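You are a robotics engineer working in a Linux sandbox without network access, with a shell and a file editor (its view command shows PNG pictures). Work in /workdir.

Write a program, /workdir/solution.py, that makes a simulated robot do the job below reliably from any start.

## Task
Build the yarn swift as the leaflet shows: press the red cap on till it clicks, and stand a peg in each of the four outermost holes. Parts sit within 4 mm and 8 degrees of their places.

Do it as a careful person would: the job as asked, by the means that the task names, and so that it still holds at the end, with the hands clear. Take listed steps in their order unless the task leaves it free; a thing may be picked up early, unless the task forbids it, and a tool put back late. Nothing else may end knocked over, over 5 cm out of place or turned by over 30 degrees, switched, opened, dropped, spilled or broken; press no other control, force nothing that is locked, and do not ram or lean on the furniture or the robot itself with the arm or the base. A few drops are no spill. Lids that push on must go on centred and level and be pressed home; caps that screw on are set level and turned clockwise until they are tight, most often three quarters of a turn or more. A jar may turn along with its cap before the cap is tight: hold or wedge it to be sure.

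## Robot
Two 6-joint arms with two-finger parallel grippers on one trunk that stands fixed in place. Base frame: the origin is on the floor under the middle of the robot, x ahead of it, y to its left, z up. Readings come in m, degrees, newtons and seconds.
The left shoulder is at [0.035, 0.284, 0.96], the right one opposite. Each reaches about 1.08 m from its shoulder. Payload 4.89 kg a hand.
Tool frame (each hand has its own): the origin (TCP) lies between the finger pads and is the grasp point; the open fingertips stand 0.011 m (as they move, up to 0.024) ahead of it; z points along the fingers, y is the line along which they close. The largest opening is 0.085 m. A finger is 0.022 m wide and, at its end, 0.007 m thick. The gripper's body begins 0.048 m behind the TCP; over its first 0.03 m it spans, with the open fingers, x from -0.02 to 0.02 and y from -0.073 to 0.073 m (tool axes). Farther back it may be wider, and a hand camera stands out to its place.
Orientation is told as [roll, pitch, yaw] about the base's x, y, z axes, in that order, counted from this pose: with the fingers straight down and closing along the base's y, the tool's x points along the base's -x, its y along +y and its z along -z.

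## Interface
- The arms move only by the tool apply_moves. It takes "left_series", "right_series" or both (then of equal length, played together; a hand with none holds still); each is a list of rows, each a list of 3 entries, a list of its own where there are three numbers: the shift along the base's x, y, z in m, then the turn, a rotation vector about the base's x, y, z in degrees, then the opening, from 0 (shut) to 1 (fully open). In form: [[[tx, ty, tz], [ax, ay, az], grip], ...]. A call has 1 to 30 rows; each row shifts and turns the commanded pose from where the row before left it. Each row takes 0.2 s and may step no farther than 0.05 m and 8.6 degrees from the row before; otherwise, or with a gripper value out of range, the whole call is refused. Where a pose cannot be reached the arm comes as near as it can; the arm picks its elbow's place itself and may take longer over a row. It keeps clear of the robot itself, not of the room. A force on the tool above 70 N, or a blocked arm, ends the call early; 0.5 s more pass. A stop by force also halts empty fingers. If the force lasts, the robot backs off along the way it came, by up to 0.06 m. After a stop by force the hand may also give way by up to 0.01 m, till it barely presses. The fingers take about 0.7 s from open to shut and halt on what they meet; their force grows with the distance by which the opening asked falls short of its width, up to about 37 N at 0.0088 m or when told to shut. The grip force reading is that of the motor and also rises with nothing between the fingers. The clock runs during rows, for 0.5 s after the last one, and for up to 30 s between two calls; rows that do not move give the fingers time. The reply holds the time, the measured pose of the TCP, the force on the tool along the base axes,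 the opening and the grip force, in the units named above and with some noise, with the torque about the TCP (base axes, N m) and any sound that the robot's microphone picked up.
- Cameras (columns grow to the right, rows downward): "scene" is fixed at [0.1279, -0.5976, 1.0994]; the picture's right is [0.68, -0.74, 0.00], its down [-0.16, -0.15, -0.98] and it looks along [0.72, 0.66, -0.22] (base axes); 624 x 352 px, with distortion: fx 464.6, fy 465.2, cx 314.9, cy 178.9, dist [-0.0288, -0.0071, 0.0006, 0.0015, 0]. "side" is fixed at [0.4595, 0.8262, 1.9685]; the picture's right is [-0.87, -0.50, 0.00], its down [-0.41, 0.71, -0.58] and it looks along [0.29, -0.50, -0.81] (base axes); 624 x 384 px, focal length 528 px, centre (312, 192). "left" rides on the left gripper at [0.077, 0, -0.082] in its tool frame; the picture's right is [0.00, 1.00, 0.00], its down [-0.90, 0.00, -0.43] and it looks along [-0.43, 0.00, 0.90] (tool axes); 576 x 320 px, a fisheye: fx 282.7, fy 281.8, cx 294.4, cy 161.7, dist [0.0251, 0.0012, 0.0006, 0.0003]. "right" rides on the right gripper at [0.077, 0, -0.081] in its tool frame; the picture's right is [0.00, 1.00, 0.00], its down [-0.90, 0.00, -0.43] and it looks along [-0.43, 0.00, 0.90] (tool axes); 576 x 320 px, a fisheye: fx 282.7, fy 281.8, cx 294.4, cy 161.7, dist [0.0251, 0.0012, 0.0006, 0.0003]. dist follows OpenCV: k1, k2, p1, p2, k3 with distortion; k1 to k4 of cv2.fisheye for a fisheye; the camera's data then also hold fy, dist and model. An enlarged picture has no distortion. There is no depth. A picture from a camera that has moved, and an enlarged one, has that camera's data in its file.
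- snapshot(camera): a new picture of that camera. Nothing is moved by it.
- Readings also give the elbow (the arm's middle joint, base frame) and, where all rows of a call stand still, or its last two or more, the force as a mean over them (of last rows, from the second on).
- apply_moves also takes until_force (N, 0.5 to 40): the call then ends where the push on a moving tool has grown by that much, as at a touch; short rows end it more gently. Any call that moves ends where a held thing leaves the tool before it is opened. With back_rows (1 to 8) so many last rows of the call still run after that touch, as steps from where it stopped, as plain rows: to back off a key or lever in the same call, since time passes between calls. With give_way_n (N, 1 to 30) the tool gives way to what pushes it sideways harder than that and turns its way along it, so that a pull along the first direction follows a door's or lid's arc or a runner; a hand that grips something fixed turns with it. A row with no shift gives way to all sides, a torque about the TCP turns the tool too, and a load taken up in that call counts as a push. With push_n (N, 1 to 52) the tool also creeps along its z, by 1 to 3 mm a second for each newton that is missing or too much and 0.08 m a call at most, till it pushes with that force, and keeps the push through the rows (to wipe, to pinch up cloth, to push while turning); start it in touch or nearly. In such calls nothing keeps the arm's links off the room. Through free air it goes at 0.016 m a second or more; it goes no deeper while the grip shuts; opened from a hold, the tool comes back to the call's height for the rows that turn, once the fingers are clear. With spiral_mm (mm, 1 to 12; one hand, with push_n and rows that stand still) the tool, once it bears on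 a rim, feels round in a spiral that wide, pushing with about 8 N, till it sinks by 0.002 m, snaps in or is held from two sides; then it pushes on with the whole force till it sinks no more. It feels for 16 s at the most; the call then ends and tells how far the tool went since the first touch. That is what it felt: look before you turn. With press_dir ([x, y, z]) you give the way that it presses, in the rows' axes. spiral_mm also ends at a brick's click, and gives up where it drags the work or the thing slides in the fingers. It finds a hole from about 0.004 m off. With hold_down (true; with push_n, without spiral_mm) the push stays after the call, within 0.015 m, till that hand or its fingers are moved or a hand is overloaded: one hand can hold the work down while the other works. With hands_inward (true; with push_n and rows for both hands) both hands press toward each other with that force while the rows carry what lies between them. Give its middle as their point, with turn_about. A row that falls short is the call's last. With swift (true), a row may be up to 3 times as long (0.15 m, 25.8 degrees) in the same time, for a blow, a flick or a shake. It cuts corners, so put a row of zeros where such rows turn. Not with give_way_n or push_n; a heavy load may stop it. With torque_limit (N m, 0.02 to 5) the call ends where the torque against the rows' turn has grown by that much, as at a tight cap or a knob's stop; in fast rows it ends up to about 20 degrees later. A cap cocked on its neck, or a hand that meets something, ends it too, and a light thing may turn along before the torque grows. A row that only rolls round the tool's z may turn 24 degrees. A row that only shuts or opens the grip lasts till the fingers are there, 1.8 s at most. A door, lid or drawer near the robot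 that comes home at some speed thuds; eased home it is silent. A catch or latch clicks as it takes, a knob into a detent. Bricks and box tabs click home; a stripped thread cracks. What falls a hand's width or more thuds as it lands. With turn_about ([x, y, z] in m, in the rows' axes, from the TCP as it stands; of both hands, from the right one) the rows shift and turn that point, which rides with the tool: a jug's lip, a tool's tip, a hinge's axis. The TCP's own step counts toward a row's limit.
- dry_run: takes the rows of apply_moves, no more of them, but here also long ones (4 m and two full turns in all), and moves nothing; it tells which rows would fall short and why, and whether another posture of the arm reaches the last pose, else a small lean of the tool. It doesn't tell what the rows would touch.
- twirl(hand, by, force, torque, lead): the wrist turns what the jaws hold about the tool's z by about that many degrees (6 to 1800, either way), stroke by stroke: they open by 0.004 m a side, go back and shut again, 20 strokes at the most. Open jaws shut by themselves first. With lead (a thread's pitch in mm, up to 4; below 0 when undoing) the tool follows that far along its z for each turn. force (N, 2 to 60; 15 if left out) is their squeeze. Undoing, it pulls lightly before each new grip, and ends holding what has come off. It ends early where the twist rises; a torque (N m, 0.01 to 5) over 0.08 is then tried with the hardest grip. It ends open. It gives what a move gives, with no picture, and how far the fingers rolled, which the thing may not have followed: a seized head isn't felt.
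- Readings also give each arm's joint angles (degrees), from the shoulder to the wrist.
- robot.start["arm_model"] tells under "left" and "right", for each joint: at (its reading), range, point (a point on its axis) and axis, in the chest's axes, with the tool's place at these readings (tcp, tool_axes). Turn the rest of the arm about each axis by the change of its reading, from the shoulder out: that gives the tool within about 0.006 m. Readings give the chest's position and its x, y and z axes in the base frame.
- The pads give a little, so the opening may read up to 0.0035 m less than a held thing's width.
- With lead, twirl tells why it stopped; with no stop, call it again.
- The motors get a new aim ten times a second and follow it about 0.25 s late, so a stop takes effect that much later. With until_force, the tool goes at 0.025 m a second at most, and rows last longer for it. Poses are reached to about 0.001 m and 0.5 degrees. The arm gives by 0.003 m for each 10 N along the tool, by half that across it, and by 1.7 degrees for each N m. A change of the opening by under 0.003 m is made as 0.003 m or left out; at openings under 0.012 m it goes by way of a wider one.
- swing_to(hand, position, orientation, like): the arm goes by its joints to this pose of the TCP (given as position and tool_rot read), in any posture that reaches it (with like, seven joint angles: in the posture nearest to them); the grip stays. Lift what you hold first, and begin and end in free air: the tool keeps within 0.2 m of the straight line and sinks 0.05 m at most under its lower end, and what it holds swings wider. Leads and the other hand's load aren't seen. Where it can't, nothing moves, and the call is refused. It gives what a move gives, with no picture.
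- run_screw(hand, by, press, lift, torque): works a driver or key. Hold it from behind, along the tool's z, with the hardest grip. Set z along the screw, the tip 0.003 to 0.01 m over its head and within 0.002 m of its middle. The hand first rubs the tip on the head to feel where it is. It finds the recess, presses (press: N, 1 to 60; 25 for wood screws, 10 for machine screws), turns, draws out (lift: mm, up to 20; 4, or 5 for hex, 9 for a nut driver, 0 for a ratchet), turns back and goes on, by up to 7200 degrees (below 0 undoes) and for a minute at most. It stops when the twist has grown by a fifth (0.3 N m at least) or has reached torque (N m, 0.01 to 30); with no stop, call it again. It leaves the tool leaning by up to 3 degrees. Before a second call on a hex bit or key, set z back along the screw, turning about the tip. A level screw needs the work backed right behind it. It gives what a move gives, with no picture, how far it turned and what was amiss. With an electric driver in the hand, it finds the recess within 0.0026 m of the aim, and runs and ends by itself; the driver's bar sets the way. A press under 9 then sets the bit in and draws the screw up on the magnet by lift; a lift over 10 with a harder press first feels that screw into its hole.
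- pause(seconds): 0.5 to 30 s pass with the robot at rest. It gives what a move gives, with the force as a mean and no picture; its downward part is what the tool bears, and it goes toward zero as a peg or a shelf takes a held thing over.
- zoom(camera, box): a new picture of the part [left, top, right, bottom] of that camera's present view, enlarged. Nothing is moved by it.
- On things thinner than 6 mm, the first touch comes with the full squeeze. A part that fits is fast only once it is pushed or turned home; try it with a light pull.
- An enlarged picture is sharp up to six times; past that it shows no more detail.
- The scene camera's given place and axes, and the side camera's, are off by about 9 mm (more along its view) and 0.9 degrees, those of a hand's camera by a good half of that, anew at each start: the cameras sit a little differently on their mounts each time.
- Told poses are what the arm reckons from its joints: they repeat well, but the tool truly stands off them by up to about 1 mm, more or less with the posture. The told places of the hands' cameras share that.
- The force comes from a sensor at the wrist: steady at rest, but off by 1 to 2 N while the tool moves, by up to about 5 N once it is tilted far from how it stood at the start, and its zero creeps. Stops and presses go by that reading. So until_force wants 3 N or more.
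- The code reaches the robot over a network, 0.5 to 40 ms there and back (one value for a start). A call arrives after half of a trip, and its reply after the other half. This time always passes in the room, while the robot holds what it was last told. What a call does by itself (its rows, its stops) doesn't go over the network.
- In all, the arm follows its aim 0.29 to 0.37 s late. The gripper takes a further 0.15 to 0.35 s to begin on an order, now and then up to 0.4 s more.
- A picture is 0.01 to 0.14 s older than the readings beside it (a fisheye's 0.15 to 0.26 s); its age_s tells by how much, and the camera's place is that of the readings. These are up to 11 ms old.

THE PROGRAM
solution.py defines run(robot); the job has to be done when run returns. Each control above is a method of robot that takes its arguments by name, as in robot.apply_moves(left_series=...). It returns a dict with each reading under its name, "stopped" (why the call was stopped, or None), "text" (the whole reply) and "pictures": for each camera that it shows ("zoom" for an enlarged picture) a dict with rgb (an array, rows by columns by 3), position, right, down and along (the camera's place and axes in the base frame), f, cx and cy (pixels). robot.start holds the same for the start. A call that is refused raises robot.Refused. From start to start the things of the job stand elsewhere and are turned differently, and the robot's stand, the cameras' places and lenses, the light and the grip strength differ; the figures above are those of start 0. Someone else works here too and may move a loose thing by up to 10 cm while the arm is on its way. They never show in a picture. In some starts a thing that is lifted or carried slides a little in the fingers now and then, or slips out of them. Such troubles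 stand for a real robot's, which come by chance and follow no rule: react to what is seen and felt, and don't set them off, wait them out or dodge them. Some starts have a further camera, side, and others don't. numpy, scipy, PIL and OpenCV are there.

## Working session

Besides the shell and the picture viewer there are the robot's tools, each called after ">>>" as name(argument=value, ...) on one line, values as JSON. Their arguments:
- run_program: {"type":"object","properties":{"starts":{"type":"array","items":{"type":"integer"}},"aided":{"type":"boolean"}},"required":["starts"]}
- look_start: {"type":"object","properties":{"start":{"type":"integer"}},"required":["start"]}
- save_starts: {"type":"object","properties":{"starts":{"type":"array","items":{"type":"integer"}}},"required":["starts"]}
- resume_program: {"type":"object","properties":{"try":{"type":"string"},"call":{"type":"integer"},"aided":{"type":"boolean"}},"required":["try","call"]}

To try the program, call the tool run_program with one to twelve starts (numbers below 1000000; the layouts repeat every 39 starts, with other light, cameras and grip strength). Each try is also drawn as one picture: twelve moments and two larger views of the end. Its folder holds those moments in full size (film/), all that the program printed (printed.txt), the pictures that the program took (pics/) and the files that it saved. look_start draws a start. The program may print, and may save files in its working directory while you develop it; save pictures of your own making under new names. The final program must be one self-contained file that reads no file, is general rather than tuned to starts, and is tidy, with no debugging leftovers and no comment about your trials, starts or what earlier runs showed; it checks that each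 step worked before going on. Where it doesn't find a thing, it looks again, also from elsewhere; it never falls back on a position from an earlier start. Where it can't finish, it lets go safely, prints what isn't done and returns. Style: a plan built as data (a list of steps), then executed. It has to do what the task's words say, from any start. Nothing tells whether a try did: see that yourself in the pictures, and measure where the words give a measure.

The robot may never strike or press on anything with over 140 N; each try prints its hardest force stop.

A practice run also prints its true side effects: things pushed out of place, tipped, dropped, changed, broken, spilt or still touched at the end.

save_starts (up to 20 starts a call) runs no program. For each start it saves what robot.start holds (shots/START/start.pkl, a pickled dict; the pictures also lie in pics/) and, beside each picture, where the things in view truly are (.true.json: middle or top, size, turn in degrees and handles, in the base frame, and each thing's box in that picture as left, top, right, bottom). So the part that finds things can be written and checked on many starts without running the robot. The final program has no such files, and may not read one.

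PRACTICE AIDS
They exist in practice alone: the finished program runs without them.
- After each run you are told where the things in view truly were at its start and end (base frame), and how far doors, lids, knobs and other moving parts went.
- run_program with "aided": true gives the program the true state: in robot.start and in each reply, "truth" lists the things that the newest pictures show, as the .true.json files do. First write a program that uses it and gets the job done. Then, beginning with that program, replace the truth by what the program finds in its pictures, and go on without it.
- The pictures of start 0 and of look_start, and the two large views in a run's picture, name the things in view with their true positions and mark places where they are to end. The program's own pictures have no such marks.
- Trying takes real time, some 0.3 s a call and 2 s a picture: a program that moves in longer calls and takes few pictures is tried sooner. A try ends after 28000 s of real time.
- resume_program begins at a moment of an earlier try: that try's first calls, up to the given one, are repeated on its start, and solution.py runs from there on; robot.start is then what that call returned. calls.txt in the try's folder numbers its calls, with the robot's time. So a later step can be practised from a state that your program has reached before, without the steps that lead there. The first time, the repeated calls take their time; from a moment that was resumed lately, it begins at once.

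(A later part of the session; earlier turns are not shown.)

View /workdir/runs/008_start1/film.png

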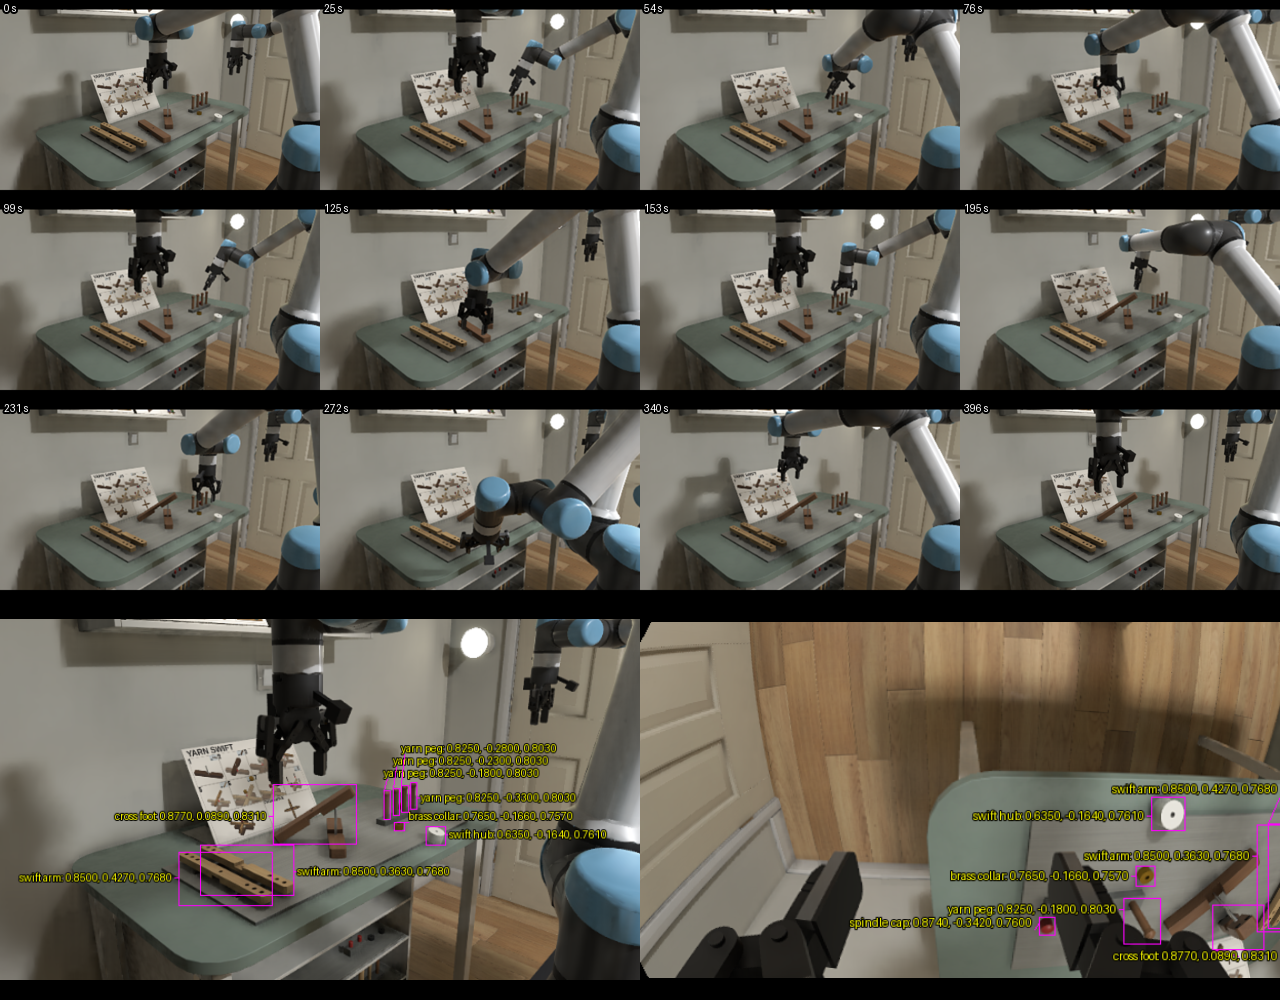

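```bash
cd /workdir; ls; wc -l src/*; cat build.py
```

```text
build.py
dev.py
explib.py
kin.py
ls_starts.py
mont.py
pics
runs
shots
solution.py
src
start0
t_cal.py
t_col.py
t_det.py
t_dims.py
t_dims2.py
t_ik.py
t_ortho.py
t_plan.py
tmp
truth.py
  249 src/a_geometry.py
  242 src/b_vision.py
   89 src/c_survey.py
  140 src/d_arm.py
  102 src/e_kit.py
  471 src/f_builder.py
   68 src/z_debug.py
 1361 total
import glob,sys
fs=sorted(glob.glob('/workdir/src/[a-f]_*.py'))+([] if 'final' in sys.argv else ['/workdir/src/z_debug.py'])
open('/workdir/solution.py','w').write(''.join(open(f).read() for f in fs))
```

```bash
cd /workdir; cat src/a_geometry.py src/b_vision.py
```

```text
"""Builds the yarn swift: stacks the parts on the spindle, clicks the cap on, stands the pegs.

Every part is found by its colour, measured by fitting its edges in enlarged hand-camera
pictures, measured again in the fingers, and checked once it is in its place.
Lengths are in metres, angles in degrees, poses are 4 x 4 matrices in the base frame.
"""
from copy import copy
from dataclasses import dataclass, field
from functools import lru_cache
from itertools import product

import cv2
import numpy as np
from scipy import ndimage
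from scipy.spatial.transform import Rotation

MM = 0.001
UP = np.array([0.0, 0.0, 1.0])
FINGERS_DOWN = np.diag([-1.0, 1.0, -1.0])


# ---------------------------------------------------------------- poses

def pose(position=(0, 0, 0), axes=np.eye(3)):
    result = np.eye(4)
    result[:3, :3], result[:3, 3] = axes, position
    return result


def turn(vector):
    return Rotation.from_rotvec(vector, degrees=True).as_matrix()


def turn_between(start, end):
    return Rotation.from_matrix(end[:3, :3] @ start[:3, :3].T).as_rotvec(degrees=True)


def inverse(frame):
    return pose(-frame[:3, :3].T @ frame[:3, 3], frame[:3, :3].T)


def carry(frame, points):
    return np.asarray(points) @ frame[:3, :3].T + frame[:3, 3]


def raised(frames, height):
    return pose(UP * height) @ frames


def nudged(frame, change, axes=np.eye(3)):
    """The frame shifted (mm) and turned about its origin (degrees) along the given axes."""
    return pose(frame[:3, 3] + axes @ change[:3] * MM, turn(axes @ change[3:]) @ frame[:3, :3])


def level(position, yaw=0.0):
    return pose(position, turn(UP * yaw))


def tool_axes(yaw, lean):
    """Fingers leaning towards the yaw; a positive lean lowers the hand camera."""
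    return turn(UP * yaw) @ turn([0, -lean, 0]) @ FINGERS_DOWN


def unit(vectors):
    vectors = np.asarray(vectors, float)
    return vectors / np.maximum(np.linalg.norm(vectors, axis=-1, keepdims=True), 1e-12)


def dot(first, second):
    return np.sum(first * second, -1)


def heading(vector):
    return np.degrees(np.arctan2(vector[1], vector[0]))


def tilt(frame):
    return np.degrees(np.arccos(np.clip(frame[2, 2], -1, 1)))


def wrapped(angle, period=360.0):
    return (angle + period / 2) % period - period / 2


def apart(first, second):
    return np.linalg.norm(first[:3, 3] - second[:3, 3])


def line(start, end, spacing):
    """Evenly spread points between two points, the ends left out."""
    start, end = np.asarray(start, float), np.asarray(end, float)
    count = max(1, int(np.linalg.norm(end - start) / spacing))
    return start + ((np.arange(count) + 0.5) / count)[:, None] * (end - start)


# ---------------------------------------------------------------- shapes

def edge_rows(points, tangents, first, second):
    """Edge samples: point, tangent and the normals of the two faces that meet there."""
    return np.stack(np.broadcast_arrays(points, unit(tangents), unit(first), unit(second)), 1)


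def spokes(count):
    angles = np.arange(count) * 2 * np.pi / count
    return np.stack([np.cos(angles), np.sin(angles), np.zeros(count)], 1)


def hole_rim(centre, radius, normal):
    out = spokes(28)
    return edge_rows(centre + radius * out, np.cross(UP, out), normal, normal)


def prism_edges(corners, bottom, top, spacing):
    corners = np.array([[x, y, 0.0] for x, y in corners])
    sides = np.roll(corners, -1, 0) - corners
    normals = np.cross(sides, UP)
    rows = []
    for corner, side, normal, before in zip(corners, sides, normals, np.roll(normals, 1, 0)):
        along = line(corner, corner + side, spacing)
        rows += [edge_rows(along + top * UP, side, UP, normal),
                 edge_rows(along + bottom * UP, side, -UP, normal),
                 edge_rows(line(corner + bottom * UP, corner + top * UP, spacing), UP, before, normal)]
    return np.concatenate(rows)


def outside_distance(across, along):
    return np.hypot(np.maximum(across, 0), np.maximum(along, 0)) + np.minimum(np.maximum(across, along), 0)


class Block:
    """A plain box round its origin."""

    def __init__(self, length, width, height):
        self.length, self.width, self.height = length, width, height
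        corners = np.array([(1, -1), (1, 1), (-1, 1), (-1, -1)]) * [length / 2, width / 2]
        self.edges = prism_edges(corners, -height / 2, height / 2, 8 * MM)

    def distance(self, points):
        over = np.abs(points) - np.array([self.length, self.width, self.height]) / 2
        return outside_distance(outside_distance(over[..., 0], over[..., 1]), over[..., 2])


class Round:
    """A turned part round its middle; the profile lists (radius, height) in mm from the bottom up."""

    def __init__(self, profile, bores=(0, 0)):
        profile = np.array(profile, float) * MM
        self.height = profile[-1, 1]
        self.radii, self.levels = profile[:, 0], profile[:, 1] - self.height / 2
        self.length = self.width = 2 * self.radii.max()
        out = spokes(60)
        round_about = np.cross(UP, out)
        steps = np.diff(profile, axis=0)
        normals = [-UP] + [rise * out - flare * UP for flare, rise in steps] + [UP]
        rings = [radius * out + height * UP for radius, height in zip(self.radii, self.levels)]
        rows = []
        for index, ring in enumerate(rings):
            below, above = unit(normals[index]), unit(normals[index + 1])
            if np.sum(np.cross(above, below) * round_about) > 0:
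                rows.append(edge_rows(ring, round_about, below, above)[::1 if self.radii[index] > 7 * MM else 3])
        ahead, behind = turn(UP * 3), turn(UP * -3)
        for low, high, normal, step in zip(rings, rings[1:], normals[1:], steps):
            if step[1] > MM:
                for share in line([0], [1], 1.5 * MM / np.hypot(*step)):
                    rows.append(edge_rows(low + share * (high - low), high - low, normal @ ahead, normal @ behind))
        for bore, side in zip(bores, (-1, 1)):
            if bore:
                rows.append(hole_rim(side * UP * self.height / 2, bore * MM / 2, side * UP))
        self.edges = np.concatenate(rows)

    def distance(self, points):
        radius = np.interp(points[..., 2], self.levels, self.radii)
        return outside_distance(np.hypot(points[..., 0], points[..., 1]) - radius,
                                np.abs(points[..., 2]) - self.height / 2)


class Bar:
    """A bar along x with cut corners and a half-lap notch on its top (side 1) or bottom (side -1)."""

    def __init__(self, size, corner, notch, side, holes=(), bore=0, spindle=None):
        self.length, self.width, self.height = np.array(size) * MM
        self.corner, self.notch, self.side, self.spindle = corner * MM, notch * MM, side, spindle
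        x, y, z, n, c = self.length / 2, self.width / 2, self.height / 2, self.notch / 2, self.corner
        end = np.array([(n, -y), (x - c, -y), (x, c - y), (x, y - c), (x - c, y), (n, y)])
        middle = [(n, -y), (n, y), (-n, y), (-n, -y)]
        rows = np.concatenate([prism_edges(end, -z, z, 2.5 * MM), prism_edges(-end, -z, z, 2.5 * MM),
                               prism_edges(middle, *sorted((0, -side * z)), 2.5 * MM)])
        probe = 0.3 * MM * (rows[:, 2] - rows[:, 3])
        rows = [rows[(self.wood(rows[:, 0] + probe) > 0) & (self.wood(rows[:, 0] - probe) > 0)]]
        for face in (UP, -UP):
            for offset, diameter in holes:
                rows += [hole_rim(face * z + [way * offset * MM, 0, 0], diameter * MM / 2, face) for way in (1, -1)]
            if bore:
                rows.append(hole_rim(face * z * (face[2] != side), bore * MM / 2, face))
        if spindle:
            rows.append(spindle.edges + np.array([UP * spindle.height / 2, 0 * UP, 0 * UP, 0 * UP]))
        self.edges = np.concatenate(rows)

    def waist(self):
        """The same bar with only the edges about its notch."""
        waist = copy(self)
        waist.edges = self.edges[np.abs(self.edges[:, 0, 0]) < self.notch / 2 + MM]
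        return waist

    def wood(self, points):
        x, y = np.abs(points[..., 0]) - self.length / 2, np.abs(points[..., 1]) - self.width / 2
        plan = np.maximum(outside_distance(x, y), (x + y + self.corner) / np.sqrt(2))
        notch = np.maximum(np.abs(points[..., 0]) - self.notch / 2, -self.side * points[..., 2])
        return np.maximum(outside_distance(plan, np.abs(points[..., 2]) - self.height / 2), -notch)

    def distance(self, points):
        if not self.spindle:
            return self.wood(points)
        return np.minimum(self.wood(points), self.spindle.distance(points - UP * self.spindle.height / 2))


@dataclass(eq=False)
class Thing:
    shape: object
    pose: np.ndarray = None

    def distance(self, points):
        return self.shape.distance(carry(inverse(self.pose), points))

    def outline(self):
        return carry(self.pose, self.shape.edges[:, 0])


def fingertip_reach(width):
    """How far the fingertips stand ahead of the TCP at this opening."""
    return np.sqrt(0.0571 ** 2 - (width / 2 - 0.0049) ** 2) - 0.0320


@lru_cache
def gripper_balls(width):
    """The gripper as rows of (x, y, z, radius) in its tool frame."""
    gap, tip = width / 2 / MM, fingertip_reach(width) / MM
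    finger = [(x, gap + 3.5, tip - z, 3.5) for x in (-7.5, -2.5, 2.5, 7.5) for z in np.arange(3.5, 35, 6)]
    finger += [(x, gap + y, tip, 0) for x in (-11, 11) for y in (0, 7)]
    finger += [(x, gap + 9, tip - z, 4.5) for x in (-5, 5) for z in (10, 18, 26, 34)]
    finger += [(x, y, z, 7.5) for x in (-6, 6)
               for y, z in np.linspace((gap + 22, tip - 48), (56.5 + gap / 8, -62 - gap * 0.58), 6)]
    finger += [(x, y, z, 6) for x in (-13, 0, 13) for y, z in np.linspace((gap + 7, tip - 42), (13, -77), 6)]
    finger += [(0, 8, -59, 11), (0, 16, -72, 16), (0, 25, -85, 18)]
    balls = finger + [(x, -y, z, r) for x, y, z, r in finger]
    balls += [(x, y, -108, 8) for x, y, _ in 30 * spokes(14)]
    balls += [(0, 0, z, 42) for z in (-142, -175, -208, -242)]
    balls += [(80, 0, -99, 21), (55, 0, -113, 9), (-42, 0, -95, 19), (-42, 0, -110, 19)]
    return np.array(balls) * MM


# ---------------------------------------------------------------- pictures and edge fitting

def sample(image, pixels):
    """Bilinear samples of an image at pixels of shape (rows, columns, 2)."""
    pixels = pixels.astype(np.float32)
    return cv2.remap(image, pixels[..., 0], pixels[..., 1], cv2.INTER_LINEAR)


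def told_frame(picture):
    axes = np.stack([picture["right"], picture["down"], picture["along"]], 1)
    return pose(picture["position"], Rotation.from_matrix(axes).as_matrix())


def to_pixels(lens, points):
    """Pixels of points that are given in the camera's axes."""
    x, y, z = np.moveaxis(points, -1, 0)
    if lens.get("model") == "fisheye":
        radius = np.maximum(np.hypot(x, y), 1e-9)
        angle = np.arctan2(radius, z)
        scale = angle * np.polyval([*lens["dist"][::-1], 1], np.minimum(angle, 1.6) ** 2) / radius
    else:
        scale = 1 / np.maximum(z, 1e-3)
    return np.stack([lens["f"] * x * scale + lens["cx"], lens.get("fy", lens["f"]) * y * scale + lens["cy"]], -1) - 0.5


class Sight:
    """What a hand camera can see; `mount` is where that camera truly sits against its told place."""

    def __init__(self, lens, told, mount, tool, width):
        self.lens, self.told, self.mount = lens, told, mount
        self.size = np.array(lens["rgb"].shape[1::-1])
        balls = gripper_balls(width)
        balls = balls[balls[:, 2] > -0.08]
        self.fingers, self.finger_radii = carry(tool, balls[:, :3]), balls[:, 3] + 2 * MM

    @property
    def frame(self):
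        return self.told @ self.mount

    @property
    def eye(self):
        return self.frame[:3, 3]

    def pixels(self, points):
        return to_pixels(self.lens, carry(inverse(self.frame), points))

    def pixels_per_mm(self, point):
        return self.lens["f"] * MM / np.linalg.norm(point - self.eye)

    def frames(self, pixels, margin=3):
        return np.all((pixels > margin) & (pixels < self.size - 1 - margin), -1)

    def shows(self, points, things):
        """Which points are in the picture and hidden neither by the fingers nor by the things."""
        ranges = np.linalg.norm(points - self.eye, axis=1)
        rays = (points - self.eye) / ranges[:, None]
        fingers = self.fingers - self.eye
        along = rays @ fingers.T
        grazed = (fingers ** 2).sum(1) - along ** 2 < self.finger_radii ** 2
        shown = self.frames(self.pixels(points)) & ~np.any(grazed & (along < ranges[:, None] + 2 * MM), 1)
        steps = np.r_[1, 2, 3.5, np.arange(5, 130, 3.0)] * MM
        path = points[shown, None] - steps[:, None] * rays[shown, None]
        clear = np.ones(len(path), bool)
        for thing in things:
            if len(path) and thing.distance(path[::4, ::4]).min() < 0.03:
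                clear &= thing.distance(path).min(1) > -0.3 * MM
        shown[shown] = clear
        return shown

    def facing(self, thing):
        """The thing's edge samples that face the camera, and which of them belong to an outline."""
        rows = thing.shape.edges
        sight = carry(inverse(thing.pose), self.eye) - rows[:, 0]
        first, second = (np.sum(rows[:, column] * unit(sight), 1) for column in (2, 3))
        fold = np.sum(rows[:, 2] * rows[:, 3], 1)
        outline = (first * second < 0) | ((fold > 0.9999) & (first > 0.15))
        wanted = outline | ((fold < 0.8) & (first > 0) & (second > 0))
        return rows[wanted], outline[wanted]

    def edges(self, thing, others):
        """Of the edge samples that face the camera, those that nothing hides."""
        rows, outline = self.facing(thing)
        shown = self.shows(carry(thing.pose, rows[:, 0]), [thing, *others])
        return rows[shown], outline[shown]

    def trace(self, frame, rows):
        """Pixels of edge samples and the edges' normals there."""
        pixels = self.pixels(carry(frame, rows[:, 0]))
        along = unit(self.pixels(carry(frame, rows[:, 0] + 0.1 * MM * rows[:, 1])) - pixels)
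        return pixels, along[:, ::-1] * [1, -1]


class View(Sight):
    """A picture of a hand camera, prepared for finding edges."""

    def __init__(self, picture, mount, tool, width):
        super().__init__(picture, told_frame(picture), mount, tool, width)
        self.rgb = cv2.GaussianBlur(picture["rgb"].astype(np.float32), (0, 0), 1.0)
        self.slopes = [cv2.Sobel(self.rgb, -1, *order, scale=1 / 8) for order in ((1, 0), (0, 1))]
        self.steepness = np.sqrt(sum((slope ** 2).sum(2) for slope in self.slopes))
        self.faint = max(1.0, 2.5 * np.median(self.steepness))

    def nearest_edges(self, pixels, normals, reach):
        """For each sample the offset to the likeliest edge along its normal, and how clear that edge is."""
        offsets = np.arange(-reach - 1, reach + 1.1, 0.5)
        probes = pixels[:, None] + offsets[:, None] * normals[:, None]
        across, down = (sample(slope, probes) for slope in self.slopes)
        nx, ny = normals[:, None, :1], normals[:, None, 1:]
        rise = np.linalg.norm(across * nx + down * ny, axis=2)
        skew = np.linalg.norm(across * ny - down * nx, axis=2)
        left, middle, right = rise[:, :-4], rise[:, 2:-2], rise[:, 4:]
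        peak = (middle >= rise[:, 1:-3]) & (middle > rise[:, 3:-1]) & (middle > self.faint)
        peak &= middle > 1.5 * skew[:, 2:-2]
        clarity = peak * middle / (middle + 2 * self.faint)
        best = np.argmax(clarity * np.exp(-(offsets[2:-2] / reach) ** 2), 1)
        left, middle, right, clarity = (a[np.arange(len(best)), best] for a in (left, middle, right, clarity))
        fraction = np.clip((right - left) / np.maximum(2 * (2 * middle - left - right), 1e-6), -0.5, 0.5)
        return offsets[2:-2][best] + fraction, clarity

    def edge_directions(self, blur):
        """A blurred map of the doubled angle of the picture's edges."""
        across, down = self.slopes
        doubled = np.dstack([(across ** 2 - down ** 2).sum(2), 2 * (across * down).sum(2)])
        return cv2.GaussianBlur(doubled / (self.steepness ** 2 + (2 * self.faint) ** 2)[..., None], (0, 0), blur)


@dataclass
class Fit:
    pose: np.ndarray
    support: float
    matches: list = field(default_factory=list)


def sweep(views, thing, others, spread, axes):
    """The pose within the spread whose edges lie best on the pictures' edges, by a narrowing random search."""
    traced, rng = [], np.random.default_rng(0)
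    for view in views:
        rows, outline = view.edges(thing, others)
        keep = rng.permutation(len(rows))[:160]
        if len(keep):
            nx, ny = view.trace(thing.pose, rows[keep])[1].T
            doubled = np.stack([nx * nx - ny * ny, 2 * nx * ny], 1) * (0.5 + 0.5 * outline[keep, None])
            traced.append((view, rows[keep, 0] @ thing.pose[:3, :3].T, doubled))
    if not traced:
        return thing.pose
    changes = rng.normal(size=(1500, 6)) * spread
    changes[0] = 0
    for share in (0.3, 0.18, 0.1, 0.05):
        turns = Rotation.from_rotvec(changes[:, 3:] @ axes.T, degrees=True).as_matrix()
        origins = thing.pose[:3, 3] + changes[:, :3] @ axes.T * MM
        scores = 0
        for view, points, doubled in traced:
            blur = np.clip(share * spread[:3].max() * view.pixels_per_mm(thing.pose[:3, 3]) * 0.6, 1.5, 12)
            pixels = view.pixels(points @ turns.transpose(0, 2, 1) + origins[:, None])
            scores = scores + np.sum(sample(view.edge_directions(blur), pixels) * doubled, (1, 2))
        best = changes[np.argsort(-scores)[:30]]
        changes = np.r_[best, best[rng.integers(30, size=700)] + rng.normal(size=(700, 6)) * spread * share]
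    return nudged(thing.pose, best[0], axes)


def match_edges(views, thing, others, reach):
    """Pairs the thing's edge samples with picture edges within reach (mm); also the share that lies on one."""
    matches, found, expected = [], 0.0, 0.0
    for view in views:
        rows, outline = view.edges(thing, others)
        if len(rows):
            pixels, normals = view.trace(thing.pose, rows)
            scale = view.pixels_per_mm(thing.pose[:3, 3])
            offsets, clarity = view.nearest_edges(pixels, normals, max(2, round(reach * scale)))
            on_edge = (clarity > 0) & (np.abs(offsets) < 0.8 + 0.15 * scale)
            found += np.sum(on_edge * (0.3 + 0.7 * outline))
            expected += np.sum(0.3 + 0.7 * outline)
            matches.append((view, rows[:, 0], pixels + offsets[:, None] * normals, normals, clarity))
    return matches, found / max(expected, 40)


def misfit(matches, frame):
    return np.concatenate([np.sum((view.pixels(carry(frame, points)) - pixels) * normals, 1)
                           for view, points, pixels, normals, _ in matches])


def settle(errors_of, matches, start, spread, slack):
    """Robust least squares for a change that is expected within the spread; slack is in pixels."""
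    change = np.array(start, float)
    clarity = np.concatenate([match[4] for match in matches])
    for _ in range(4):
        errors = errors_of(change)
        slopes = np.stack([(errors_of(change + 0.01 * step) - errors) / 0.01 for step in np.eye(len(change))], 1)
        weights = clarity / (1 + (errors / slack) ** 2) ** 2 / slack ** 2 * min(1, 60 * len(matches) / len(errors))
        change -= np.linalg.solve(slopes.T @ (slopes * weights[:, None]) + np.diag(spread ** -2.0),
                                  slopes.T @ (weights * errors) + change / spread ** 2)
    return change


def polish(views, thing, others, spread, axes, expected):
    """Moves the thing onto the pictures' edges, holding it to the expected pose as the spread says."""
    change = np.r_[(thing.pose[:3, 3] - expected[:3, 3]) @ axes / MM, turn_between(expected, thing.pose) @ axes]
    scale = max(view.pixels_per_mm(expected[:3, 3]) for view in views)
    for reach in (1.6, 1.0, 0.6, 0.4):
        matches, _ = match_edges(views, thing, others, reach)
        if not matches:
            return Fit(expected, 0.0)
        change = settle(lambda c: misfit(matches, nudged(expected, c, axes)), matches, change, spread,
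                        max(0.8, 0.4 * reach * scale))
        thing.pose = nudged(expected, change, axes)
    matches, support = match_edges(views, thing, others, 0.4)
    return Fit(thing.pose, support, matches)


def fit(views, shape, guess, spread, others=(), axes=np.eye(3)):
    """The best fitting pose of a shape near the guess; spread is in mm and degrees along the axes."""
    spread = np.array(spread, float)
    starts = (guess, sweep(views, Thing(shape, guess), others, spread, axes))
    return max((polish(views, Thing(shape, start), others, spread, axes, guess) for start in starts),
               key=lambda candidate: candidate.support)


def calibrate(views, thing, others):
    """Corrects the views' common camera mount, and the thing's pose, so that all the views agree."""
    mount, told_mount, expected = views[0].mount, views[0].mount.copy(), thing.pose
    fits = [fit([view], thing.shape, expected, (7, 7, 5, 0.7, 0.7, 3), others) for view in views]
    good = [(view, single) for view, single in zip(views, fits) if single.support > 0.45]
    if len(good) < 3:
        return 0.0
    views = [view for view, _ in good]
    matches = [match for _, single in good for match in single.matches]

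    def errors_of(change):
        mount[:] = told_mount @ nudged(np.eye(4), change[6:])
        return misfit(matches, nudged(expected, change[:6]))

    spread = np.array([20, 20, 20, 0.15, 0.15, 10, 6, 6, 6, 0.6, 0.6, 0.6])
    change, support = np.zeros(12), 0.0
    for slack in (40, 10, 3, 1.5, 1.0):
        change = settle(errors_of, matches, change, spread, slack)
        errors_of(change)
        thing.pose = nudged(expected, change[:6])
        if slack < 5:
            matches, support = match_edges(views, thing, others, 1.0)
    return support
```

```bash
cd /workdir; cat src/c_survey.py src/d_arm.py src/e_kit.py
```

```text
# ---------------------------------------------------------------- finding things on the table

CELL = 3 * MM
MAP_X, MAP_Y = np.arange(0.45, 1.2, CELL), np.arange(-0.7, 0.7, CELL)
TINT_OF_LOG_RGB = np.array([[1, -1, 0], [0, 1, -1], [1 / 9, 1 / 9, 1 / 9]], np.float32).T
TINTS = {"dark wood": (0.25, 0.18, -0.07), "light wood": (0.17, 0.26, 0.03), "brass": (0.2, 0.65, -0.04),
         "red": (0.6, 0.0, -0.08), "white": (0.0, 0.0, 0.13)}


def map_points(height):
    return np.stack(np.meshgrid(MAP_X, MAP_Y, [height], indexing="ij"), -1)[:, :, 0]


def contrast_kernel(outline, gap, band, solid=True):
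    """Averages a map inside the outline (or along its inner edge) and subtracts the band around it."""
    half = int((np.abs(outline).max() + gap + band) / CELL) + 2
    inside = np.zeros((2 * half + 1,) * 2, np.uint8)
    cv2.fillConvexPoly(inside, cv2.convexHull(np.round(outline[:, 1::-1] / CELL + half).astype(np.int32)), 1)
    away = (ndimage.distance_transform_edt(1 - inside) - ndimage.distance_transform_edt(inside)) * CELL
    core, ring = (away < 0) & (solid | (away >= -band)), (away > gap) & (away <= gap + band)
    return (core / core.sum() - ring / ring.sum()).astype(np.float32)


class Survey:
    """Overview pictures merged into colour maps of the table as seen from above."""

    def __init__(self, views, height):
        self.views, self.height, self.layers = views, height, {}
        self.pictures = [self.tinted(view) for view in views]
        coarse = cv2.resize(self.merged(height), None, fx=1 / 6, fy=1 / 6, interpolation=cv2.INTER_AREA)
        self.background = cv2.resize(ndimage.median_filter(coarse, (13, 15, 1)), (len(MAP_Y), len(MAP_X)))

    def tinted(self, view):
        """The picture's tints against its commonest one, with a fourth channel that is zero on the fingers."""
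        free = np.ones(view.rgb.shape[:2], np.float32)
        for centre, radius in zip(view.fingers, view.finger_radii):
            size = 1.3 * radius / MM * view.pixels_per_mm(centre) + 2
            cv2.circle(free, view.pixels(centre).astype(int).tolist(), int(size), 0, -1)
        picture = np.dstack([np.log(view.rgb + 4) @ TINT_OF_LOG_RGB, free])
        middle = sample(picture, view.pixels(map_points(self.height)[75:185:3, 100:370:3]))
        picture[..., :3] -= np.median(middle[middle[..., 3] > 0.99], 0)[:3]
        return picture

    def merged(self, height):
        if height not in self.layers:
            points, total, weights = map_points(height), 0, 1e-6
            for view, picture in zip(self.views, self.pictures):
                seen = sample(picture, view.pixels(points))
                weight = (seen[..., 3:] > 0.99) * unit(view.eye - points)[..., 2:] ** 4
                total, weights = total + weight * seen[..., :3], weights + weight
            self.layers[height] = (total / weights).astype(np.float32)
        return self.layers[height]

    def likeness(self, colour, heights):
        """From 0 to 1, how much each cell has this colour at all of these heights over the board."""
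        tints = np.mean([self.merged(self.height + height) for height in heights], 0) - self.background
        wanted = np.array(TINTS[colour], np.float32)
        strength = np.clip(tints @ wanted / (wanted @ wanted), 0, 1)
        return (strength * np.clip((unit(tints) @ unit(wanted) - 0.6) / 0.3, 0, 1)).astype(np.float32)

    def board(self, shape):
        """The board's pose: it is less green than the table round it."""
        redness = np.clip(self.merged(self.height)[..., 0] - self.background[..., 0], -0.08, 0.05)
        best = (-np.inf, None)
        for yaw in np.arange(-30, 31, 1.5):
            kernel = contrast_kernel(shape.edges[:, 0] @ turn(UP * yaw).T, 0, 15 * MM, solid=False)
            scores = cv2.filter2D(redness, -1, kernel, borderType=cv2.BORDER_CONSTANT)
            row, column = np.unravel_index(scores.argmax(), scores.shape)
            if scores.max() > best[0]:
                best = (scores.max(), level((MAP_X[row], MAP_Y[column], self.height - shape.height / 2), yaw))
        return best[1]

    def spots(self, thing, stance, allowed):
        """Scores and places on the board of what looks like the thing in this stance, among the allowed cells."""
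        outline = thing.shape.edges[:, 0] @ stance.T
        rise = -outline[:, 2].min()
        heights = np.arange(0.5, 2, 0.4) * rise if rise > 30 * MM else [15 * MM]
        likeness = self.likeness(thing.colour, heights)
        length, width = np.ptp(outline[:, :2], axis=0)
        yaws = np.arange(-90, 90, 4) if length > 1.5 * width else [0]
        outline *= 0.85 if length < 0.06 else 1
        kernels = (contrast_kernel(outline @ turn(UP * yaw).T, 10 * MM, 12 * MM) for yaw in yaws)
        scores = np.stack([cv2.filter2D(likeness, -1, kernel) for kernel in kernels])
        best = scores.max(0) * allowed
        peaks = np.argwhere((best == ndimage.maximum_filter(best, 15)) & (best > 0.12))
        return [(best[row, column], level((MAP_X[row], MAP_Y[column], self.height), yaws[scores[:, row, column].argmax()]))
                for row, column in peaks]


# ---------------------------------------------------------------- the arms

FULL_OPENING = 0.085


class Setback(Exception):
    """A step did not go as planned."""


def straight(start, goal, step):
    """Poses along the straight way to the goal, at most a step and 7 degrees apart."""
    shift, rotation = goal[:3, 3] - start[:3, 3], turn_between(start, goal)
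    count = int(np.ceil(max(np.linalg.norm(shift) / step, np.linalg.norm(rotation) / 7, 1)))
    return [pose(start[:3, 3] + shift * share, turn(rotation * share) @ start[:3, :3])
            for share in np.arange(1, count + 1) / count]


class Arm:
    """One arm with its gripper and camera. `load` is the part it holds, `hold` that part's pose in the tool."""

    def __init__(self, robot, side):
        self.robot, self.side = robot, side
        model = robot.start["arm_model"][side]
        base, shoulder, _, elbow, wrist, bend, _ = np.array(model["point"])
        _, across, _, _, _, link, along = np.array(model["axis"])
        self.base = pose(base + robot.start["chest position"])
        self.mirror = np.diag([1, -np.sign(base[1]), 1, 1])
        self.upper = np.linalg.norm(np.cross(elbow - shoulder, across))
        self.fore = np.linalg.norm(np.cross(wrist - elbow, across))
        self.offset = abs((bend - base) @ across)
        self.link, self.hand = np.abs(np.array([link, along]) @ (model["tcp"] - bend))
        self.home = self.on_own_side((0.5, 0.5, 1.08), 0)
        self.load, self.hold, self.grip, self.heard = None, None, 1.0, ""
        self.read(robot.start)
        self.lens, self.mount = robot.start["pictures"][side], np.eye(4)
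        self.camera = inverse(self.tool) @ told_frame(self.lens)

    def on_own_side(self, position, lean):
        return pose(np.array(position) * [1, np.sign(self.base[1, 3]), 1], tool_axes(0, lean))

    def joints(self, tools):
        """Swing, shoulder, elbow, wrist link, bend and roll angles (radians); out of reach the elbow stays bent."""
        local = self.mirror @ inverse(self.base) @ tools @ self.mirror
        thumb, along = local[..., :3, 0], local[..., :3, 2]
        x, y, _ = np.moveaxis(wrist := local[..., :3, 3] - self.hand * along, -1, 0)
        swing = np.arctan2(y, x) - np.arcsin(np.minimum(self.offset / np.hypot(x, y), 1))
        ahead = np.stack([np.cos(swing), np.sin(swing), 0 * swing], -1)
        side = np.cross(UP, ahead)
        link = unit(np.cross(along, side))
        out, high = dot(wrist - self.link * link, ahead), dot(wrist - self.link * link, UP)
        stretch = (out ** 2 + high ** 2 - self.upper ** 2 - self.fore ** 2) / (2 * self.upper * self.fore)
        elbow = np.arccos(np.clip(stretch, -1, 0.99))
        shoulder = np.arctan2(out, high) - np.arctan2(self.fore * np.sin(elbow), self.upper + self.fore * np.cos(elbow))
        return np.stack([swing, shoulder, elbow, np.arctan2(dot(link, ahead), link[..., 2]),
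                         np.arccos(np.clip(dot(along, side), -1, 1)),
                         np.arctan2(-dot(thumb, np.cross(along, link)), -dot(thumb, link))], -1)

    def chain(self, joints):
        """The tool poses at these angles, and the three points of the wrist."""
        swing, shoulder, elbow, pitch, bend, roll = np.moveaxis(joints, -1, 0)[..., None]
        ahead = np.concatenate([np.cos(swing), np.sin(swing), 0 * swing], -1)
        side = np.cross(UP, ahead)
        upper, fore, link = (np.sin(angle) * ahead + np.cos(angle) * UP for angle in (shoulder, shoulder + elbow, pitch))
        along = np.cos(bend) * side + np.sin(bend) * np.cross(side, link)
        thumb = -np.cos(roll) * link - np.sin(roll) * np.cross(along, link)
        points = np.cumsum([self.upper * upper + self.fore * fore, self.offset * side, self.link * link,
                            self.hand * along], 0)
        tools = np.tile(np.eye(4), (*joints.shape[:-1], 1, 1))
        tools[..., :3, :] = np.stack([thumb, np.cross(along, thumb), along, points[3]], -1)
        wrist = carry(self.base @ self.mirror, np.moveaxis(points[:3], 0, -2))
        return self.base @ self.mirror @ tools @ self.mirror, wrist

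    def strain(self, tools):
        """Zero for tool poses that the arm takes with ease, infinite for those it cannot take."""
        _, _, elbow, pitch, bend, roll = np.moveaxis(np.degrees(self.joints(tools)), -1, 0)
        margin = np.min([elbow - 12, 60 - np.abs(bend - 90), 168 - np.abs(roll), 65 - np.abs(pitch - 85)], 0)
        return np.where(margin > 0, (np.maximum(25 - margin, 0) / 12) ** 2, np.inf)

    def gaps(self, tools, width, things):
        """The room between the hand (with its wrist and its load) at each tool pose and each of the things."""
        balls = gripper_balls(round(width, 3))
        if self.load:
            points = carry(self.hold, self.load.shape.edges[::5, 0])
            balls = np.r_[balls, np.c_[points, np.zeros(len(points))]]
        centres = balls[:, :3] @ tools[:, :3, :3].transpose(0, 2, 1) + tools[:, None, :3, 3]
        centres = np.concatenate([centres, self.chain(self.joints(tools))[1]], 1)
        radii = np.r_[balls[:, 3], [0.06] * 3]
        return np.stack([(thing.distance(centres) - radii).min(1) for thing in things], 1)

    def read(self, reply):
        axes = Rotation.from_euler("xyz", reply[f"{self.side}_tool_rot"], degrees=True).as_matrix()
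        self.tool = pose(reply[f"{self.side}_position"], axes @ FINGERS_DOWN)
        self.width = reply[f"{self.side}_grip_width"]
        if self.load:
            self.load.pose = self.tool @ self.hold

    def follow(self, tools, **options):
        """Moves through the tool poses; tells whether the touch asked for by until_force ended the move."""
        rows = [[(after[:3, 3] - before[:3, 3]).tolist(), turn_between(before, after).tolist(), self.grip]
                for before, after in zip([self.tool, *tools], tools)]
        for first in range(0, len(rows), 30):
            reply = self.robot.apply_moves(**{f"{self.side}_series": rows[first:first + 30]}, **options)
            self.read(reply)
            self.heard += reply["text"]
            if self.load and self.width < self.load.span - 6 * MM:
                raise Setback(f"the {self.load.name} left the fingers")
            if reply["stopped"]:
                if "as much as was asked" not in reply["stopped"]:
                    raise Setback(reply["stopped"])
                return True
        return False

    def move(self, goal, step=0.03, **options):
        return self.follow(straight(self.tool, goal, step), **options)

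    def open_to(self, width):
        grip = float(np.clip(width / FULL_OPENING, 0, 1))
        if grip != self.grip:
            self.grip = grip
            self.follow([self.tool])

    def sight(self, tool):
        return Sight(self.lens, tool @ self.camera, self.mount, tool, round(self.width, 3))

    def overview(self):
        picture = self.robot.snapshot(camera=self.side)["pictures"][self.side]
        return View(picture, self.mount, self.tool, round(self.width, 3))

    def close_up(self, points, margin):
        """An enlarged picture of these points with a margin round them."""
        sight = self.sight(self.tool)
        pixels = sight.pixels(points)
        low, high = np.clip([pixels.min(0), pixels.max(0)], 0, sight.size)
        half = np.max(high - low) / 2 + margin / MM * sight.pixels_per_mm(points.mean(0))
        half = np.minimum(max(half, 48), sight.size / 2)
        centre = np.clip((low + high) / 2, half, sight.size - half)
        reply = self.robot.zoom(camera=self.side, box=np.r_[centre - half, centre + half].astype(int).tolist())
        return View(reply["pictures"]["zoom"], self.mount, self.tool, round(self.width, 3))


# ---------------------------------------------------------------- the kit

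SPINDLE = Round([(4, 0), (4, 90), (2.5, 92)])
SPINDLE_FOOT = Bar((260, 44, 28), 5, 45.2, 1, spindle=SPINDLE)
CROSS_FOOT = Bar((260, 44, 28), 5, 45.2, -1, bore=9.4)
LOWER_ARM, UPPER_ARM = (Bar((340, 30, 18), 5, 31.2, side, [(100, 11), (125, 11), (150, 11)], 9.3) for side in (1, -1))
HUB = Round([(24, 0), (24, 30)], (9, 9))
COLLAR = Round([(15, 0), (15, 16)], (9, 9))
CAP = Round([(13, 0), (13, 19), (5, 23)], (9, 0))
PEG = Round([(3.5, 0), (5, 2), (5, 16), (8, 16), (8, 88), (10.5, 94), (10.5, 99), (6, 104)])
TENON, OUTER_HOLE = 16 * MM, 150 * MM
BOARD = Block(0.38, 0.88, 0.009)
USUAL_BOARD_HEIGHT = 0.75

UPRIGHT, OVERTURNED = np.eye(3), turn([180, 0, 0])
LYING = [turn(UP * yaw) @ turn([0, 90, 0]) for yaw in range(0, 360, 45)]


@dataclass(eq=False)
class Part(Thing):
    name: str = ""
    colour: str = ""
    span: float = 0.0       # its width between the fingers
    holds: tuple = ()       # the points (x, z in mm) at which it may be gripped
    stances: tuple = ([UPRIGHT],)   # the ways in which it can lie, in groups that look alike from above
    twin: Bar = None        # a shape that differs from its own only at the middle
    placed: bool = False

    def symmetries(self):
        """The turns of the part that leave it looking the same."""
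        if isinstance(self.shape, Bar):
            return np.array([level(0, 0), level(0, 180)])
        sides = (UPRIGHT, OVERTURNED) if np.ptp(self.shape.radii) == 0 else (UPRIGHT,)
        return np.array([level(0, yaw) @ pose(0, side) for yaw in range(0, 360, 15) for side in sides])

    def grips(self):
        """Tool poses in the part's frame, and costs that grow with a small pad contact or a long lever."""
        tip, balls = fingertip_reach(self.span), gripper_balls(self.span)
        pad = np.stack(np.meshgrid(np.arange(-11, 12) * MM, self.span / 2, tip - np.arange(37) * MM), -1).reshape(-1, 3)
        tools, costs = [], []
        for (x, z), lean, bite in product(self.holds, LEANS, range(-2, 17, 2)):
            axes = tool_axes(0, lean)
            tool = pose(np.array([x, 0, z]) * MM + (bite * MM - tip) * axes[:, 2], axes)
            contact = pad[self.shape.distance(carry(tool, pad)) < 0.15 * MM]
            body = carry(tool, balls[:, :3]) + np.array([-5, 0, 5])[:, None, None] * UP * MM
            if len(contact) > 15 and np.min(self.shape.distance(body) - balls[:, 3]) > -0.2 * MM:
                tools.append(tool)
                costs.append(12 * MM / np.linalg.norm(contact.std(0)) + np.hypot(x, z) / 20)
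        return np.array(tools), np.array(costs)


LEANS = (-60, -50, -40, -30, -15, 0, 10, 15, 20, 25, 30, 35, 40, 45, 50, 60, 75, 90)


def kit():
    """The parts, in the order in which they are looked for."""
    along_bar = [(-offset, 0) for offset in (45, 55, 70, 85)]
    parts = [Part(SPINDLE_FOOT, None, "spindle foot", "dark wood", twin=CROSS_FOOT, placed=True),
             Part(CROSS_FOOT, None, "cross foot", "dark wood", 44 * MM, along_bar, twin=SPINDLE_FOOT),
             Part(LOWER_ARM, None, "lower arm", "light wood", 30 * MM, along_bar, twin=UPPER_ARM),
             Part(UPPER_ARM, None, "upper arm", "light wood", 30 * MM, along_bar, twin=LOWER_ARM),
             *(Part(PEG, None, f"peg {number}", "dark wood", 16 * MM, [(0, -12), (0, 0), (0, 12)],
                    ([UPRIGHT], LYING[::4])) for number in (1, 2, 3, 4)),
             Part(HUB, None, "hub", "white", 48 * MM, [(0, 0), (0, 6)], ([UPRIGHT, *LYING[:4]],)),
             Part(COLLAR, None, "collar", "brass", 30 * MM, [(0, 0), (0, 3)], ([UPRIGHT, *LYING[:4]],)),
             Part(CAP, None, "cap", "red", 26 * MM, [(0, -2), (0, 2)], ([UPRIGHT, OVERTURNED, *LYING],))]
    return {part.name: part for part in parts}


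@dataclass
class Seat:
    """A place for a part: an offset from its support, entered from above over this depth."""
    support: Thing
    offset: np.ndarray
    depth: float = 0.0
    mate: Thing = None      # a part whose heading it has to follow instead of the support's
    clicks: bool = False

    @property
    def pose(self):
        yaw = heading((self.mate or self.support).pose[:3, 0])
        return level(carry(self.support.pose, self.offset[:3, 3]), yaw) @ pose(0, self.offset[:3, :3])

    def holds(self, part):
        """Whether the part sits here."""
        if part.pose is None or apart(part.pose, self.pose) > 3 * MM:
            return False
        turns = np.linalg.norm([turn_between(self.pose @ twist, part.pose) for twist in part.symmetries()], axis=1)
        return turns.min() < (5 if isinstance(part.shape, Bar) else 9)


@dataclass
class Way:
    """How a part is taken to a seat: the tool's pose in the part, and the part's harmless turn in the seat."""
    cost: float = np.inf
    arm: Arm = None
    part: Part = None
    seat: Seat = None
    grasp: np.ndarray = None
    twist: np.ndarray = None
```

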